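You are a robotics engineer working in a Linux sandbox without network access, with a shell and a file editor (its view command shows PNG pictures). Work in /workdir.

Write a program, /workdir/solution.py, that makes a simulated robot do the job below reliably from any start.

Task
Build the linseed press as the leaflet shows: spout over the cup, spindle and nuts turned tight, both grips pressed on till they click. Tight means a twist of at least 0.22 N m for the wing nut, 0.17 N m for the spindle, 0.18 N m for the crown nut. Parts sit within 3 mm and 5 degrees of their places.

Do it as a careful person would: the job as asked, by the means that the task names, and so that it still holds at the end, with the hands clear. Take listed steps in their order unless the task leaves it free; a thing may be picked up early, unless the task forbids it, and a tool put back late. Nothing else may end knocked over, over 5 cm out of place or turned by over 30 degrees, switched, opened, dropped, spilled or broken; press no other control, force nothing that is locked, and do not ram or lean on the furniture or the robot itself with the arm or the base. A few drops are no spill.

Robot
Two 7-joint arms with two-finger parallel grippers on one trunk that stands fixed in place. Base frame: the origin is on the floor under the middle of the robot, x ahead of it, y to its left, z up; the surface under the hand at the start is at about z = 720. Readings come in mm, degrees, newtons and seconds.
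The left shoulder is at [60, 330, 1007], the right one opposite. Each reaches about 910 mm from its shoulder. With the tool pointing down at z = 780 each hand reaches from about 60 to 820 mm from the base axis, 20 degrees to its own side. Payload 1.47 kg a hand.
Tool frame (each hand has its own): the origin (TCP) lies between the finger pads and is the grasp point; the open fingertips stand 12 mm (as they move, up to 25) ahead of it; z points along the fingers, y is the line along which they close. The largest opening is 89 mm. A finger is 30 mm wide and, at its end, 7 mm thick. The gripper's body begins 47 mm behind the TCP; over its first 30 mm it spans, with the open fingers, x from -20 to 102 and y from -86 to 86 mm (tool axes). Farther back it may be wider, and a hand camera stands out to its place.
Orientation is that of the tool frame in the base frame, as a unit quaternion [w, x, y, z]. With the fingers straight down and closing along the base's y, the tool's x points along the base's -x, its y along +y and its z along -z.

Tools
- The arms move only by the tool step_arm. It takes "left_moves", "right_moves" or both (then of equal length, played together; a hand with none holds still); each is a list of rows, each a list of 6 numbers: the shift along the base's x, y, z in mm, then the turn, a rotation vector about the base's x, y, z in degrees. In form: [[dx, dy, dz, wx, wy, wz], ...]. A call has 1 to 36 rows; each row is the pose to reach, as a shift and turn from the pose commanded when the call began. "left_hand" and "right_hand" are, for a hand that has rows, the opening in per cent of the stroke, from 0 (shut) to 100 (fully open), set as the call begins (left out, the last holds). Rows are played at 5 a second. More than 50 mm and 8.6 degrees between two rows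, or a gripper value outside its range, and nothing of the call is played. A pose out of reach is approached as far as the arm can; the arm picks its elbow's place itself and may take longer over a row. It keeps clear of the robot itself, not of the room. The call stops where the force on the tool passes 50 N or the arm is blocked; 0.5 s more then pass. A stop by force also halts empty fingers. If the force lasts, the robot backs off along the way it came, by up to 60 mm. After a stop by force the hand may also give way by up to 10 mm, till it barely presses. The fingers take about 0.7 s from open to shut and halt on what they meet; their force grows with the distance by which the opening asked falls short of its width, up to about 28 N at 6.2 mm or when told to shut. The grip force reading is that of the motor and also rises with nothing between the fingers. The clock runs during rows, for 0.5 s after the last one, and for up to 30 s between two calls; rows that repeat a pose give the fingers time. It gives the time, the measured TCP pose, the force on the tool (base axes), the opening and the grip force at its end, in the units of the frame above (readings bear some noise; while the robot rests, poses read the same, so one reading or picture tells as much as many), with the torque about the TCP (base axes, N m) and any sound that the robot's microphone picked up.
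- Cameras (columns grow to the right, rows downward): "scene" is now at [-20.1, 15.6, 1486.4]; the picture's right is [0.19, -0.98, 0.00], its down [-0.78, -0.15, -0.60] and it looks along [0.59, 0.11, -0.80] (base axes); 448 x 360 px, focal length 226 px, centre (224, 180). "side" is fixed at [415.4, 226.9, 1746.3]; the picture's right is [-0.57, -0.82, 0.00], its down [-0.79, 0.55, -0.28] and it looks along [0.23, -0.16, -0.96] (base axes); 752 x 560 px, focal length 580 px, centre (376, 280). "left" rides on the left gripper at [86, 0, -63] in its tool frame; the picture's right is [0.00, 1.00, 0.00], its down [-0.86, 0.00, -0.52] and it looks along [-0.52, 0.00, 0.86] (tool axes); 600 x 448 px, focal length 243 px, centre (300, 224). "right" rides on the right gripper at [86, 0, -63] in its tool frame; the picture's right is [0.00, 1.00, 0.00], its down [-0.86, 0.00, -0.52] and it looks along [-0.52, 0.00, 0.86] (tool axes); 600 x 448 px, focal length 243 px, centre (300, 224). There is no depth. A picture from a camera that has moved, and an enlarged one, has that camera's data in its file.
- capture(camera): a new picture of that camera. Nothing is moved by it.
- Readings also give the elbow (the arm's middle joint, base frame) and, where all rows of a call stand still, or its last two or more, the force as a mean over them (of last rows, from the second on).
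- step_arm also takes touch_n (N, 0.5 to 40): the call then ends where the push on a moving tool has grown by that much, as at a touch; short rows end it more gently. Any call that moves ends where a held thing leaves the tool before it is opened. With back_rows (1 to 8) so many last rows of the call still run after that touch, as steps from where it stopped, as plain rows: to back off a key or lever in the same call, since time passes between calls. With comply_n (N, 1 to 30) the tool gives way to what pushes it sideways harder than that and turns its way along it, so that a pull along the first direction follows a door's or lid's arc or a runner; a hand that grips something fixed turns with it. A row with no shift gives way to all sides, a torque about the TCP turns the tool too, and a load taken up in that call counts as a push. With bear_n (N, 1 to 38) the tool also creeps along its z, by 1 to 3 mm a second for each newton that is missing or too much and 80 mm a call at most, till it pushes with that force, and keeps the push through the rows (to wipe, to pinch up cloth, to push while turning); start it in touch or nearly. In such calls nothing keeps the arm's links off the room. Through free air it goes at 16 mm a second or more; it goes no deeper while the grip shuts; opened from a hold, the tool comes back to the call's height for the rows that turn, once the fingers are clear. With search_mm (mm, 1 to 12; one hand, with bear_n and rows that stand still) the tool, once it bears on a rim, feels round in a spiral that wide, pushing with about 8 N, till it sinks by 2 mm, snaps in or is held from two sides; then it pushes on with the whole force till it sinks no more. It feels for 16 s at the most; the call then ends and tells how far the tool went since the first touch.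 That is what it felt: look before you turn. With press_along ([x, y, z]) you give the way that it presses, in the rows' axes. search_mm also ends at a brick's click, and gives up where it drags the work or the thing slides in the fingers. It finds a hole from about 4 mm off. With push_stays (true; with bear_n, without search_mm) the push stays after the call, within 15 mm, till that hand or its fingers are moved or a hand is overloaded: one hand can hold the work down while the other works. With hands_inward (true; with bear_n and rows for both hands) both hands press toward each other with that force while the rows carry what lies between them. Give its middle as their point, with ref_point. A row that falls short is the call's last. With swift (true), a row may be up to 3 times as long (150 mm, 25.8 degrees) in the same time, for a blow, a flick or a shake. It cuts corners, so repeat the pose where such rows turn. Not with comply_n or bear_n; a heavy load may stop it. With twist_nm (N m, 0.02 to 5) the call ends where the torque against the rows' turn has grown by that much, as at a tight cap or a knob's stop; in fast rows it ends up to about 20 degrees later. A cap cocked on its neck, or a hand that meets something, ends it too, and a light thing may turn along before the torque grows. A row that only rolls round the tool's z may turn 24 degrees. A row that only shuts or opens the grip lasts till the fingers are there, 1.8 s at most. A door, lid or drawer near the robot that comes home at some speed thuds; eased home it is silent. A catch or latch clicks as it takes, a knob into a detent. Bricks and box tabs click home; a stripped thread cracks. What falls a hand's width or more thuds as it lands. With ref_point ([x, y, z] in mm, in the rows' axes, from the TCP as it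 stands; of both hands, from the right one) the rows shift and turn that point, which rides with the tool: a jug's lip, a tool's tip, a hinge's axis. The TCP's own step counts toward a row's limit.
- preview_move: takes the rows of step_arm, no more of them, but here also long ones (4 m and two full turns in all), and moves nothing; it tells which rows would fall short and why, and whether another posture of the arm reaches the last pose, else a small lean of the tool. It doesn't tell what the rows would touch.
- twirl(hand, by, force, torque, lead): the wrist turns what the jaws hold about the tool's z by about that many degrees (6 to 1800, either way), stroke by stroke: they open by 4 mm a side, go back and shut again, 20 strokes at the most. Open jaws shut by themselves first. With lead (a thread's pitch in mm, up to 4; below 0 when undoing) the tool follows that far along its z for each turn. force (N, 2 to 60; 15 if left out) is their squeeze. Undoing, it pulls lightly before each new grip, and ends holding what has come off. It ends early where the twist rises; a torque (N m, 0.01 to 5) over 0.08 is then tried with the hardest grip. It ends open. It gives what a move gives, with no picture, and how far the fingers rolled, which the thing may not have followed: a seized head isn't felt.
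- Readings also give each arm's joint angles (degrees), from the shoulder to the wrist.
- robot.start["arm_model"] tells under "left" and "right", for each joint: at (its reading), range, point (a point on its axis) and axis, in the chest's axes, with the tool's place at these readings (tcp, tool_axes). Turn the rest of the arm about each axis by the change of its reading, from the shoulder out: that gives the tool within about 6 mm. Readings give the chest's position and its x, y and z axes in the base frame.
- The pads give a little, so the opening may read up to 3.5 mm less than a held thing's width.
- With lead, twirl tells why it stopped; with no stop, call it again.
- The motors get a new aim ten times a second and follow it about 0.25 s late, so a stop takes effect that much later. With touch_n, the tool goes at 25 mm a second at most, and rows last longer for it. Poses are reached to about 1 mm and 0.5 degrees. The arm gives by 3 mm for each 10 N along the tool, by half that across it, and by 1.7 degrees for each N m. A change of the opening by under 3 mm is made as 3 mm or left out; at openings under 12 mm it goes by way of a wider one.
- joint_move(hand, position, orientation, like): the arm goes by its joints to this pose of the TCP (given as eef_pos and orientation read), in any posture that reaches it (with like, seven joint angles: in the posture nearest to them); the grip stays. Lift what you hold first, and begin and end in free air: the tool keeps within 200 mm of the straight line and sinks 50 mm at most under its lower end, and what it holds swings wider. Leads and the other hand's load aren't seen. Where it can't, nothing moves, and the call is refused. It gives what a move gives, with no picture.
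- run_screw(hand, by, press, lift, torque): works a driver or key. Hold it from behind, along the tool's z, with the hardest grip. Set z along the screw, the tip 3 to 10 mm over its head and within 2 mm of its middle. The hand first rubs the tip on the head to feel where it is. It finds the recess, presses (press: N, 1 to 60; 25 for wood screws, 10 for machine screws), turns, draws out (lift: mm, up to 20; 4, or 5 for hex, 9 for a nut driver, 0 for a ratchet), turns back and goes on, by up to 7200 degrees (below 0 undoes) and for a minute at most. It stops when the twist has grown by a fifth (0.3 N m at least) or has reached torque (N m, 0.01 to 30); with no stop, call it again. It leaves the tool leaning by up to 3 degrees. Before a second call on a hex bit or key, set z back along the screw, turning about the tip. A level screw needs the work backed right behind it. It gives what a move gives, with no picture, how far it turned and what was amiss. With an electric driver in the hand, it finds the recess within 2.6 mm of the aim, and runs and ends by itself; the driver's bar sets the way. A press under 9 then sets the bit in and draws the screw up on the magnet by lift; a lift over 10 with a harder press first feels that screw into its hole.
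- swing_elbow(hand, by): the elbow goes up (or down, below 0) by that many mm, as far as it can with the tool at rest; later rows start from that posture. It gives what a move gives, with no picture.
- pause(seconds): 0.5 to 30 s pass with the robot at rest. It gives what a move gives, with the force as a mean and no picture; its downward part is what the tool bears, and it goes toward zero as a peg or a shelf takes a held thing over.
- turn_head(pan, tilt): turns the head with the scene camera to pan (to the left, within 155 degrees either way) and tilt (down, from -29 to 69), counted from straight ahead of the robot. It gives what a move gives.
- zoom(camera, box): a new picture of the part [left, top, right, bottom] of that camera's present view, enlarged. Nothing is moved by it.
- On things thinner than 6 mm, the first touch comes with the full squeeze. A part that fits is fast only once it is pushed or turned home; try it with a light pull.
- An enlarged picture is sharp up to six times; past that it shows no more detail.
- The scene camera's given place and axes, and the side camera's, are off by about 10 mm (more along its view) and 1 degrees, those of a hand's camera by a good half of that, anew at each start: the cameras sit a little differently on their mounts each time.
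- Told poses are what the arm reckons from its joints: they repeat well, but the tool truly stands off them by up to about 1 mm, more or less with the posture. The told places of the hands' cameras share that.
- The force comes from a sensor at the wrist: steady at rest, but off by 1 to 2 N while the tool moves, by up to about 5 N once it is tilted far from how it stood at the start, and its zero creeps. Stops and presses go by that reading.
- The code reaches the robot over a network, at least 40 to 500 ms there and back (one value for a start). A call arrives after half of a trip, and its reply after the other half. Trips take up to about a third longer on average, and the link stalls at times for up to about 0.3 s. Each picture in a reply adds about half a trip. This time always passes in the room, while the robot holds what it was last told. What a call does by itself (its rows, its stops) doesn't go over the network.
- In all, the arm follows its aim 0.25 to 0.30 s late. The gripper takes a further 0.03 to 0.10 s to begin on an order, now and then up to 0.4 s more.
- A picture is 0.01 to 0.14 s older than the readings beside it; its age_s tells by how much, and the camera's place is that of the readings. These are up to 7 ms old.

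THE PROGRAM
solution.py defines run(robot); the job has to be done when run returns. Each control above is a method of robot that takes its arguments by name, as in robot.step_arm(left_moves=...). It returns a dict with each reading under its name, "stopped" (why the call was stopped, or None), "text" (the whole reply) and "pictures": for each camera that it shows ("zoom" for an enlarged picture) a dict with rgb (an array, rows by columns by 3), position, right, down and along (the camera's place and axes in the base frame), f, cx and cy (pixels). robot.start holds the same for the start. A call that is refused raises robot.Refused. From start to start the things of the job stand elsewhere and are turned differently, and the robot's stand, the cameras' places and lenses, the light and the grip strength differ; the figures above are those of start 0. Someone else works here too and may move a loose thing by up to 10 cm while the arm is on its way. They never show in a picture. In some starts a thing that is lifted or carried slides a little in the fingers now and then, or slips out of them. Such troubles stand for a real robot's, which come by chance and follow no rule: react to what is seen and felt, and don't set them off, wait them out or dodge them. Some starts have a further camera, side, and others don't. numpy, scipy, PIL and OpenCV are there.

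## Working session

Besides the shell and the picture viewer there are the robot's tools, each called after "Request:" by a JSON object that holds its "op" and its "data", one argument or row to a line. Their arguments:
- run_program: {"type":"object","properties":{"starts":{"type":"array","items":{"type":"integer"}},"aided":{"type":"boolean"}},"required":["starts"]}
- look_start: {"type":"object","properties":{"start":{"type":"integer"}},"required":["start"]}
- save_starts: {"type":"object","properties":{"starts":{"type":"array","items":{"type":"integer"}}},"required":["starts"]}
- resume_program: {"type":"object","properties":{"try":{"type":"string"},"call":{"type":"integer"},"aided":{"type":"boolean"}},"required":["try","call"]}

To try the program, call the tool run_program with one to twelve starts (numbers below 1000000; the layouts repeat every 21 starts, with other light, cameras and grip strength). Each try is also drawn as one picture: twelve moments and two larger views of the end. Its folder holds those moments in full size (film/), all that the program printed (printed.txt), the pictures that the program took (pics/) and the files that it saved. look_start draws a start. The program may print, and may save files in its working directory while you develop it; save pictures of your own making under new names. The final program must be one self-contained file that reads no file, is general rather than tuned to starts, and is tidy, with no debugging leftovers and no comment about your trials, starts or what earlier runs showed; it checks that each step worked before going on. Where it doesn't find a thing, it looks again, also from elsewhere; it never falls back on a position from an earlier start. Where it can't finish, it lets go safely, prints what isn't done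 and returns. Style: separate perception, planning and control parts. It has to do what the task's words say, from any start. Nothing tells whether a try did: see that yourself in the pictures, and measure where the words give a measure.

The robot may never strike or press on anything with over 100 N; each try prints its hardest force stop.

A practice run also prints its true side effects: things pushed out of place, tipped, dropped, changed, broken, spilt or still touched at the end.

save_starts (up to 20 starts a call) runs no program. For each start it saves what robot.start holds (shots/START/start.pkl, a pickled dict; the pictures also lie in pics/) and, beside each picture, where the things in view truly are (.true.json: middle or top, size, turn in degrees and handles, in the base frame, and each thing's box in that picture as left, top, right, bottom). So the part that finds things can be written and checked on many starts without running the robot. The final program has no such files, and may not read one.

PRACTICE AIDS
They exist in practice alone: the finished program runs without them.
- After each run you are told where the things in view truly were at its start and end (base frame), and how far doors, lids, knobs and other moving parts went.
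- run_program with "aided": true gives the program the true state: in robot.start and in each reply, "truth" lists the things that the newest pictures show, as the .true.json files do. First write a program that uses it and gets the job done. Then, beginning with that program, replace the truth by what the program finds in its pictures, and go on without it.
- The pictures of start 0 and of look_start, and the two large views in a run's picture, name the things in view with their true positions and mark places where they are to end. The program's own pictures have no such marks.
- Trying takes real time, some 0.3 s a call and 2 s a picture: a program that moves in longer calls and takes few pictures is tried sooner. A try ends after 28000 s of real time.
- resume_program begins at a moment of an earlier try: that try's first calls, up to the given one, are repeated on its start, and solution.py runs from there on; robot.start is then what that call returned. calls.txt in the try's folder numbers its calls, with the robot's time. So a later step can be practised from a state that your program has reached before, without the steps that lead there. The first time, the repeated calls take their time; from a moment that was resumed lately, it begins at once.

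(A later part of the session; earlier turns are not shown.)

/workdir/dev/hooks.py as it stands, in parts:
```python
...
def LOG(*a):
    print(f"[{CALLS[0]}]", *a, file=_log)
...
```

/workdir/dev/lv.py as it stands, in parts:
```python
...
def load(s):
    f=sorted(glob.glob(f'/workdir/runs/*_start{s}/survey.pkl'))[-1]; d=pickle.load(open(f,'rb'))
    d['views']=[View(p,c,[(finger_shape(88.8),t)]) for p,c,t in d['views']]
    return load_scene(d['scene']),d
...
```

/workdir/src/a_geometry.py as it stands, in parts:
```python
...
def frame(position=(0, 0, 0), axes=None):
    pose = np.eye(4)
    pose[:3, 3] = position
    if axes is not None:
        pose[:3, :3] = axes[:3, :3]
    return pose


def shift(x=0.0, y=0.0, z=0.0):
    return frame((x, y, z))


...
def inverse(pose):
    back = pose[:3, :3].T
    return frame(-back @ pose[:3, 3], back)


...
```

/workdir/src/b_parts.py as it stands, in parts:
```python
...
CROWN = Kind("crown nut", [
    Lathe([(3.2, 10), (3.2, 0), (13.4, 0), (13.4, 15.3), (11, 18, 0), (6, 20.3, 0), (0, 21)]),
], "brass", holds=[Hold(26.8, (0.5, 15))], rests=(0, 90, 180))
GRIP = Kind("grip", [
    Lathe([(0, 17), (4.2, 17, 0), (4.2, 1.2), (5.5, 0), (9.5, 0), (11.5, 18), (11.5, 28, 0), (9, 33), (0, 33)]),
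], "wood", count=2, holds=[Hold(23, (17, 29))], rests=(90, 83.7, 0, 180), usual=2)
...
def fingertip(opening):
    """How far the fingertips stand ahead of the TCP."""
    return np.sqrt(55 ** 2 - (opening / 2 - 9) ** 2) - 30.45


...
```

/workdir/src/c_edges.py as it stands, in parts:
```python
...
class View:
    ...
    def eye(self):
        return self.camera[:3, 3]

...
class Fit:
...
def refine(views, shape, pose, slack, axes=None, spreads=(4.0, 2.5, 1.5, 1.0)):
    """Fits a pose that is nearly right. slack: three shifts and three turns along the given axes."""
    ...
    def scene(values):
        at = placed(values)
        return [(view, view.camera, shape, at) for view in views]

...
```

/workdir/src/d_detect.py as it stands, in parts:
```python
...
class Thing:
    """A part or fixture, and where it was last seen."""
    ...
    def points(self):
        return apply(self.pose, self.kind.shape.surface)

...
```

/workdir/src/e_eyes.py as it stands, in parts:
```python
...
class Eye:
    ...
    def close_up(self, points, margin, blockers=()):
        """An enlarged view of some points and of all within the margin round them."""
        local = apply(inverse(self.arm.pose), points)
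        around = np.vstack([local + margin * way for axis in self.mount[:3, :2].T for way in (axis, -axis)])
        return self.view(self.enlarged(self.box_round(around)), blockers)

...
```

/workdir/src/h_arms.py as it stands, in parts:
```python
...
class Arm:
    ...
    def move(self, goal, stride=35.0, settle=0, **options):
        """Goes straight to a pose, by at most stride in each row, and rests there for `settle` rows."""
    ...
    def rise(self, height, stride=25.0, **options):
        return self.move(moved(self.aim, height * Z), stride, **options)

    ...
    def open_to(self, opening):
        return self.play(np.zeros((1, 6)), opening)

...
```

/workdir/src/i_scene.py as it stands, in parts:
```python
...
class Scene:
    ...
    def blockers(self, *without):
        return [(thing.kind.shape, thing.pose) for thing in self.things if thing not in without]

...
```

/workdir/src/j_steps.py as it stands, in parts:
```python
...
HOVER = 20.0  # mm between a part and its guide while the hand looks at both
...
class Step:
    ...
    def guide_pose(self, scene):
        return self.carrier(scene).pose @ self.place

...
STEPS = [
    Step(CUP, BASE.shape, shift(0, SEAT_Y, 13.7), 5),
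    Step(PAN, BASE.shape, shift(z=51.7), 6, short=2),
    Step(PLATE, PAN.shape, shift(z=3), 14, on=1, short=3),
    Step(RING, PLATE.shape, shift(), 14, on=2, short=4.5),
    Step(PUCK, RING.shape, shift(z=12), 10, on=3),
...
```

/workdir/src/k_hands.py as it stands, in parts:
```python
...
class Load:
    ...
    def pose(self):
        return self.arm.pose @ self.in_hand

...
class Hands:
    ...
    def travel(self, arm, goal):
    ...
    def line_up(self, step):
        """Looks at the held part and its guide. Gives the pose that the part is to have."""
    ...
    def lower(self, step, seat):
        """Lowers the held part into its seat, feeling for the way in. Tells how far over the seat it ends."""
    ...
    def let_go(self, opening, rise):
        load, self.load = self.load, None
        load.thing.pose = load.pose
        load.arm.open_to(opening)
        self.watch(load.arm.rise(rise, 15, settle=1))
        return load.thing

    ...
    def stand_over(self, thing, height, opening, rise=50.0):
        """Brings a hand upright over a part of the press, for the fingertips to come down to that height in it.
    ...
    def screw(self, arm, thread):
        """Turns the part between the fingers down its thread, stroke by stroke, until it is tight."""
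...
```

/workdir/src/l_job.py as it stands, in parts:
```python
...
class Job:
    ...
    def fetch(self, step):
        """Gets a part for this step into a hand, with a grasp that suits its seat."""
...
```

```bash
cd /workdir && ./lg 023_start5 346 | grep -v "_hand'" | grep -v " s . 1x\| J \| s . [0-9]*x\[[-0-9. ]*\] ->" | cut -c1-170 | sed "s/{'twist_nm': 0.2} //"
```

```text
[346] 628.2 s l 2x[-0. 0. -5.9] {'touch_n': 4} -> [595.8 110.2 919.6] F [0.0 -0.2 0.0] w 17.6 [22 24 0 93 0 64 6] STOP in row 2 (left hand): touch; the commanded pose now
[346] height 7.845403531903912
[347] 631.2 s l 11x[0. 0. -0. -1.69 0.54 -145.99] {'twist_nm': 0.2 'bear_n': 3} -> [595.2 110.1 919.0] F [-3.5 1.0 3.2] w 17.6 
[352] 642.2 s l 13x[0. 0. -0.75 -0. 0. -179.4] -> [595.3 110.6 918.3] F [-1.7 3.1 0.0] w 17.6 
[357] 652.6 s l 13x[0. 0. -0.75 -0. 0. -180.4] -> [595.4 110.6 917.0] F [-0.7 -0.2 -0.2] w 17.6 
[362] 663.2 s l 13x[0. 0. -0.75 0. 0. -179.7] -> [594.9 110.6 917.6] F [-4.1 0.6 0.6] w 17.6 
[367] 673.7 s l 13x[0. 0. -0.75 0. 0. -179.3] -> [595.6 110.6 916.3] F [3.0 0.4 -0.1] w 17.6 
[372] 684.3 s l 13x[0. 0. -0.75 0. -0. -180.8] -> [595.0 110.4 915.4] F [-3.3 0.6 1.0] w 17.6 
[377] 694.8 s l 13x[0. 0. -0.75 -0. 0. -179.4] -> [595.2 110.8 914.7] F [3.0 -0.7 0.1] M [0.04 -0.21 0.05] w 17.6 
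[382] 705.2 s l 13x[0. 0. -0.75 0. -0. -180.2] -> [595.5 110.6 913.9] F [2.1 -0.4 -0.2] w 17.6 
[387] 716.3 s l 13x[0. 0. -0.75 0. 0. -179.6] -> [595.3 110.4 913.1] F [-1.3 3.0 -0.4] w 17.6 
[392] 726.8 s l 13x[0. 0. -0.75 0. 0. -180.4] -> [595.7 110.7 912.5] F [0.4 2.1 -0.3] w 17.6 
[397] 737.4 s l 13x[0. 0. -0.75 -0. 0. -179.8] -> [594.8 110.4 912.3] F [-2.9 0.6 3.0] w 17.6 
[402] 747.9 s l 13x[0. 0. -0.75 0. 0. -179.7] -> [595.5 110.6 911.8] F [2.8 0.3 -0.2] M [0.05 -0.19 0.05] w 17.6 
[407] 756.7 s l 13x[0. 0. -0.75 0. 0. -180.3] -> [595.8 110.4 911.0] F [-0.3 0.6 -0.1] w 17.6 [19 24 4 95 -2 61 -3] STOP in row 5 (left hand): the torqu
[422] twist None
[424] PLAN wing nut 0.1s ('left' 6.2 'lean' 0 0 'tcp' array([0.  0.  29.55]) 'from' array([558.68 334.95 719.31]) 'to' array([591.84 -25.34 883.36]) 34.2 30.2)
[428] FIT look_at locate wing nut 0.78 n=369 at [557.77 334.92 721.11] d [-0.91 -0.03 1.8] w [0. 0. 0.3]
[430] 787.0 s l 10x[-0. 0. -40.] {'touch_n': 5} -> [557.7 334.5 749.6] F [-0.5 0.0 -0.2] w 34.5 
[436] FIT look_in_hand sight_in_hand wing nut 0.73 n=473 at [591.43 -25.07 923.01] d [-0.36 0.32 0.61] w [-0.59 -0.12 0.14]
[437] FIT look_at_press refine base 0.85 n=366 at [593.05 42.83 720.14] d [-0.5 0.23 -0.62] w [0. 0. -0.1]
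[438] FIT line_up refine guide 0.77 n=149 at [592.09 -25.62 721.25] d [0.86 -0.48 1.11] w [0. 0. -0.]
[440] 802.5 s l 9x[-0. 0. -13.] {'touch_n': 4} -> [592.2 -26.1 924.7] F [-0.6 -0.2 0.0] w 17.6 
[441] 804.0 s l 2x[-0. 0. -5.9] {'touch_n': 4} -> [592.1 -25.7 920.9] F [-0.2 -0.3 0.1] w 17.6 [33 37 1 73 -1 71 3] STOP in row 2 (left hand): touch; the commanded pose n
[441] height 7.96007446396186
[442] 807.0 s l 11x[0. 0. -0. -0.24 1.25 -142.79] {'twist_nm': 0.2 'bear_n': 3} -> [591.8 -25.6 920.4] F [-0.7 0.1 1.4] w 17.6 
[447] 817.8 s l 13x[0. 0. -0.74 0. -0. -178.3] -> [591.7 -25.3 919.6] F [-0.3 -0.7 -0.3] w 17.6 
[452] 828.7 s l 13x[0. 0. -0.75 0. 0. -179.8] -> [592.4 -25.3 918.3] F [1.7 -1.0 -0.3] w 17.6 
[457] 839.3 s l 13x[0. 0. -0.75 -0. -0. -180.5] -> [591.9 -25.6 918.7] F [-3.4 1.1 0.1] w 17.6 
[462] 849.9 s l 13x[0. 0. -0.75 0. 0. -179.9] -> [592.0 -25.5 917.6] F [1.6 0.7 -0.2] M [0.01 -0.16 0.04] w 17.6 
[467] 860.4 s l 13x[0. 0. -0.75 -0. 0. -180.] -> [591.9 -25.5 916.9] F [-0.5 -0.3 -0.4] w 17.6 
[472] 871.1 s l 13x[0. 0. -0.75 -0. -0. -179.8] -> [591.7 -25.5 916.3] F [-0.9 0.2 -0.3] w 17.6 
[477] 881.6 s l 13x[0. 0. -0.75 0. 0. -180.1] -> [592.5 -25.1 914.8] F [2.1 -1.0 -0.2] w 17.6 
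[482] 892.2 s l 13x[0. 0. -0.75 0. 0. -179.7] -> [591.3 -25.7 914.7] F [-3.9 -1.1 0.9] w 17.6 
[487] 902.7 s l 13x[0. 0. -0.75 0. 0. -180.1] -> [592.7 -25.5 914.1] F [1.0 2.1 -0.6] w 17.6 
[492] 913.5 s l 13x[0. 0. -0.75 0. 0. -179.5] -> [591.1 -25.6 913.6] F [-5.9 0.7 1.1] w 17.6 
[497] 924.4 s l 13x[0. 0. -0.75 -0. -0. -180.9] -> [592.0 -25.4 912.7] F [1.5 -0.9 -0.6] M [0.05 -0.18 0.02] w 17.6 
[502] 933.3 s l 13x[0. 0. -0.75 0. 0. -180.2] -> [591.9 -25.3 912.4] F [-1.1 0.1 -0.6] w 17.6 [31 37 4 75 -3 69 -4] STOP in row 5 (left hand): the torqu
[518] twist None
[520] PLAN spindle 0.2s ('left' 8.7 'lean' 20 60 'tcp' array([11.63 0.  75.31]) 'from' array([392.66 -151.77 726.57]) 'to' array([593.05 42.83 848.34]) 43.8 39.8)
[524] FIT look_at locate spindle 0.68 n=260 at [390.1 -151.47 724.53] d [-2.56 0.33 -2.04] w [0. -0. 0.03]
[524] FIT look_at refine spindle 0.71 n=259 at [389.53 -151.52 724.77] d [-0.49 -0.05 -0.21] w [-0.06 0.55 -0.]
[526] 963.8 s l 9x[0. -0. -40.] {'touch_n': 5} -> [461.3 -144.4 748.6] F [-0.3 -0.3 -0.5] w 43.2 
[532] FIT look_in_hand sight_in_hand spindle 0.53 n=320 at [593.82 43.84 901.88] d [0.37 0.2 -0.85] w [0.67 -0.89 1.79]
[533] FIT look_at_press refine base 0.66 n=194 at [593.2 42.76 720.35] d [0.15 -0.08 0.21] w [0. 0. 0.01]
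[534] FIT line_up refine crosshead 0.83 n=231 at [592.32 42.53 859.37] d [-0.88 -0.22 0.32] w [0. 0. 0.]
[536] 981.5 s l 9x[-0. 0. -13.] {'touch_n': 4} -> [582.3 48.2 950.9] F [-0.4 -0.4 -1.3] w 27.2 
[537] 983.6 s l 5x[-0. 0. -20.5] {'touch_n': 4} -> [582.6 48.9 933.0] F [-0.3 0.0 -0.5] M [0.08 -0.11 0.07] w 27.2 [38 17 -16 139 -18 -36 14] STOP in row 5 (left hand): t
[537] height 8.125594646387867
[544] FIT <module> refine spindle 0.68 n=273 at [592.7 42.28 858.65] d [0.03 -0.02 -0.21] w [-0.29 -0.44 0.]
[545] 997.4 s l 12x[-0.08 0.06 -50.21] {'touch_n': 5} -> [592.1 42.0 936.7] F [-0.5 -0.4 -0.3] w 50.1 
[547] 1001.7 s l 10x[0. 0. -0. -0. 0. -136.1] {'twist_nm': 0.2 'bear_n': 3} -> [593.1 42.4 936.5] F [1.3 0.1 2.7] w 27.2 
[552] 1014.5 s l 20x[0. 0. -1.26 0. 0. -266.9] -> [592.6 42.4 935.2] F [0.7 -2.9 -0.4] w 27.6 
[557] 1027.1 s l 20x[0. 0. -1.26 0. 0. -267.1] -> [593.1 42.4 933.8] F [1.6 2.4 -0.1] w 27.6 
[562] 1039.4 s l 20x[0. 0. -1.26 -0. -0. -266.8] -> [593.0 42.3 932.3] F [-0.4 0.2 -0.1] w 27.6 
[567] 1051.8 s l 20x[0. 0. -1.26 0. 0. -266.9] -> [593.5 42.5 931.3] F [-1.5 2.4 -0.2] w 27.6 
[572] 1064.3 s l 20x[0. 0. -1.26 0. -0. -266.8] -> [592.7 42.2 930.4] F [-2.7 -1.8 -0.1] w 27.9 
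[577] 1076.8 s l 20x[0. 0. -1.26 0. -0. -266.3] -> [593.1 42.5 928.9] F [0.2 0.3 -0.2] w 27.9 
[582] 1089.3 s l 20x[0. 0. -1.26 0. 0. -266.8] -> [592.5 42.3 928.3] F [-2.3 -2.1 -0.3] w 27.9 
[587] 1100.2 s l 20x[0. 0. -1.26 -0. 0. -266.6] -> [592.0 43.0 927.4] F [0.9 0.1 -0.5] M [0.02 0.02 -0.22] w 27.6 [26 28 2 86 -1 66 -16] STOP in row 13 
[592] twist None
[595] FIT <module> refine spindle 0.62 n=270 at [592.47 42.39 848.87] d [0.06 0.15 -0.] w [-0.37 -0.12 -0.]
[595] FIT <module> refine guide 0.43 n=136 at [591.99 42.48 849.66] d [-0.57 0.06 0.79] w [-0. -0. 9.19]
[595] FIT <module> refine guide 0.43 n=136 at [591.81 42.53 849.5] d [-0.61 0.15 0.64] w [-0. 0. -5.62]
[595] FIT <module> refine guide 0.32 n=149 at [591.79 42.83 849.45] d [-0.72 0.43 0.59] w [-0. -0. 4.15]
[595] FIT <module> refine guide 0.25 n=139 at [592.07 42.59 848.6] d [-0.37 0.21 -0.26] w [-0. 0. -3.91]
[595] FIT <module> refine guide 0.65 n=136 at [593.05 41.47 848.49] d [0.49 -0.96 -0.38] w [-0. -0. 9.78]
[595] FIT <module> refine guide 0.61 n=136 at [592.38 42.34 848.73] d [-0.05 -0.04 -0.13] w [-0. 0. -4.62]
[595] FIT <module> refine guide 0.41 n=138 at [592.62 42.91 849.19] d [0.17 0.52 0.32] w [-0. 0. -2.74]
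[595] FIT <module> refine guide 0.40 n=141 at [592.31 43.26 848.17] d [-0.09 0.89 -0.69] w [-0. 0. -8.]
[595] FIT <module> refine guide 0.32 n=145 at [592.56 42.24 848.31] d [0.14 -0.13 -0.56] w [-0. 0. -6.25]
[595] FIT <module> refine guide 0.42 n=142 at [592.41 42.67 848.22] d [-0.1 0.26 -0.65] w [-0. -0. 4.87]
[595] FIT <module> refine guide 0.44 n=141 at [592.42 42.39 848.09] d [0.02 0.02 -0.77] w [-0. 0. -7.98]
[595] FIT <module> refine guide 0.47 n=136 at [592.77 42.68 848.36] d [0.33 0.3 -0.5] w [-0. 0. -2.7]
[595] yaw -21.752679867967956
[595] PLAN bar 0.1s ('left' 7.2 'lean' 0 0 'tcp' array([0. 0. 30.]) 'from' array([451.84 25.91 720.82]) 'to' array([592.47 42.39 916.07]) 38.8 34.8)
[599] FIT look_at locate bar 0.79 n=417 at [450.85 26.3 720.18] d [-0.99 0.4 -0.64] w [0. 0. -0.01]
[601] 1119.3 s l 9x[0. 0. -40.] {'touch_n': 5} -> [451.4 25.9 750.5] F [0.0 -0.5 -0.5] w 38.7 
[607] FIT look_in_hand sight_in_hand bar 0.76 n=492 at [592.8 42.17 961.64] d [-0.06 0.01 0.94] w [0.08 0.11 0.11]
[608] FIT look_at_press refine base 0.85 n=413 at [594.16 42.47 721.] d [0.96 -0.33 0.65] w [0. 0. 0.11]
[609] FIT line_up refine guide 0.61 n=114 at [593.17 42.16 849.47] d [-0.26 0.05 -0.05] w [0. 0. 0.]
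[611] 1134.8 s l 9x[0. -0. -13.] {'touch_n': 4} -> [593.8 42.1 962.9] F [0.1 -0.4 -2.0] w 22.8 
[612] 1136.4 s l 3x[0. -0. -10.8] {'touch_n': 4} -> [593.2 42.3 954.6] F [-0.1 -0.3 -2.1] w 22.8 [28 27 1 82 0 70 7] STOP in row 3 (left hand): touch; the commanded pose 
[613] 1143.4 s l 2x[0. 0. 0.] {'bear_n': 8 'search_mm': 3 'press_along': [0 0 -1]} -> [592.5 42.8 946.5] F [0.1 -0.3 -2.3] w 22.8 [28 26 1 85 0 68 8] STOP in row 2 (left 
[613] height 0.1714498597164038
[616] FIT <module> refine bar 0.75 n=486 at [592.56 42.45 916.44] d [-0.55 0.33 -0.23] w [-0.19 0.24 0.6]
[616] PLAN crown nut 0.1s ('right' 3.3 'lean' 0 0 'tcp' array([0.  0.  29.87]) 'from' array([392.03 37.85 719.39]) 'to' array([593.43 42.11 928.62]) 42.8 38.8)
[622] FIT look_at locate crown nut 0.90 n=232 at [392.18 38.9 720.93] d [0.15 1.05 1.54] w [0. 0. 0.]
[624] 1162.9 s r 9x[0. 0. -40.] {'touch_n': 5} -> [392.5 39.4 750.0] F [0.4 -0.2 -0.1] w 42.4 
[630] FIT look_in_hand sight_in_hand crown nut 0.76 n=279 at [593.21 42.54 960.21] d [-0.07 -0.1 -0.99] w [0.47 -0.2 -0.]
[631] FIT look_at_press refine base 0.70 n=340 at [594.49 43.26 719.62] d [0.32 0.51 -1.38] w [0. 0. 0.63]
[632] FIT line_up refine guide 0.50 n=232 at [593.19 42.3 849.46] d [-0.57 -0.59 1.32] w [0. 0. 0.]
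[634] 1178.2 s r 9x[-0. 0. -13.] {'touch_n': 4} -> [594.2 42.8 965.9] F [-0.3 -0.6 2.6] M [-0.02 0.15 0.0] w 26.4 
[635] 1179.8 s r 5x[-0. 0. -6.9] {'touch_n': 4} -> [594.3 42.8 965.9] F [0.3 -0.1 0.0] w 26.4 [36 39 -1 62 0 79 -4] STOP in row 4 (right hand): touch; the commanded pose 
[635] height 6.249088694877173
```

```bash
cd /workdir && cat > dev/w2.py <<'EOF'
arm = hands.arms['right']
def hover(step):
    plan = job.fetch(step)
    arm = hands.load.arm
    hands.travel(arm, shift(z=step.entry + HOVER) @ plan.target @ inverse(hands.load.in_hand))
    return arm, plan, hands.line_up(step)
step = STEPS[17]
hands.screw(arm, step.thread)
t = Thing(CROWN, step.guide_pose(scene) @ step.seat); scene.built.append(t)
arm.open_to(50); arm.rise(40, settle=1)
view = arm.eye.close_up(t.points[::20], 6, scene.blockers(t))
fit = refine([view], CROWN.shape, t.pose, (2,2,2,2,2,0))
for step in STEPS[18:]:
    arm, plan, seat = hover(step)
    step.short = 16
    LOG('height', hands.lower(step, seat))
    t = hands.let_go(plan.release_opening, 40); scene.built.append(t)
    t.pose = frame(np.array([*seat[:2,3], t.pose[2,3]]))
    arm, goal = hands.stand_over(t, 33, 0, 30)
    view = arm.eye.close_up(t.points[::20], 12, scene.blockers(t))
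    fit = refine([view], GRIP.shape, t.pose, (2,2,2,2,2,0))
    arm.move(shift(z=-10) @ goal, 3, touch_n=4)
    for k in range(8):
        s = arm.rise(-2, settle=1)
        LOG('   ', arm.pose[2,3] - fingertip(0) - 33 - seat[2,3], arm.force, re.findall('heard.*', arm.link.readings['text']))
        if s or 'click' in arm.link.readings['text']: break
    LOG(list(arm.link.readings))
    arm.rise(45, settle=1)
    t.pose = seat
    view = arm.eye.close_up(t.points[::20], 12, scene.blockers(t))
    fit = refine([view], GRIP.shape, t.pose, (2,2,2,2,2,0))
EOF
./mk '{"resume":"023_start5/ck_636.pkl","script":"w2.py"}'
```

```text
(no output)
```

Request:
{"op": "resume_program", "data": {
  "try": "023_start5",
  "call": 636,
  "aided": true
}}

```text
start 5: the program ran to its end; ended at 1345 s after 157 calls; force stops 0; side effects: lp crown is still touched; picture: runs/024_start5/film.png
truly, at the start (base frame, mm): press base middle [569.0, 43.0, 811.0], turned -91.0 degrees; catch cup middle [450.0, 272.0, 736.0], turned -147.0 degrees; drip pan middle [741.0, 189.0, 729.0], turned 174.0 degrees; drain plate middle [700.0, 390.0, 726.0], turned -176.0 degrees; cage ring middle [326.0, 230.0, 731.0], turned 92.0 degrees; cage ring middle [614.0, 244.0, 731.0], turned 67.0 degrees; cage ring middle [665.0, 467.0, 731.0], turned 167.0 degrees; linseed puck middle [517.0, 191.0, 732.0], turned 81.0 degrees; press piston middle [379.0, -215.0, 738.0], turned 125.0 degrees; crosshead middle [594.0, -212.0, 732.0], turned -50.0 degrees; pillar middle [710.0, -129.0, 794.0], turned -82.0 degrees; thick washer middle [648.0, -107.0, 723.0], turned 63.0 degrees; pillar middle [727.0, -247.0, 794.0], turned -82.0 degrees; thick washer middle [447.0, -99.0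, 723.0], turned 20.0 degrees; turning bar middle [451.0, 26.0, 734.0], turned 90.0 degrees; wing nut middle [459.0, -199.0, 730.0], turned 141.0 degrees
truly, at the end (base frame, mm): press base middle [569.0, 43.0, 811.0], turned -91.0 degrees; catch cup middle [515.0, 44.0, 751.0], turned -149.0 degrees; drip pan middle [582.0, 43.0, 781.0], turned -91.0 degrees; cage ring middle [594.0, 44.0, 787.0], turned 49.0 degrees; cage ring middle [595.0, 44.0, 823.0], turned 36.0 degrees; cage ring middle [594.0, 44.0, 805.0], turned 89.0 degrees; press piston middle [594.0, 44.0, 830.0], turned 155.0 degrees; crosshead middle [593.0, 43.0, 872.0], turned 89.0 degrees; pillar middle [595.0, 110.0, 797.0], turned -48.0 degrees; thick washer middle [591.0, -26.0, 881.0], turned 74.0 degrees; pillar middle [592.0, -25.0, 797.0], turned -46.0 degrees; thick washer middle [596.0, 111.0, 881.0], turned 47.0 degrees; turning bar middle [593.0, 43.0, 930.0], turned 158.0 degrees; wing nut middle [595.0, 111.0, 894.0], turned 141.0 degrees; wing nut middle [592.0, -25.0, 894.0], turned -59.0 degrees; spindle middle [593.0, 43.0, 895.0], turned 159.0 degrees
ule>
  File "solution.py", line 1852, in screw
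    raise Trouble("the thread does not come tight")
<run_path>.Trouble: the thread does not come tight

built 17 calls 793 cpu 2
```

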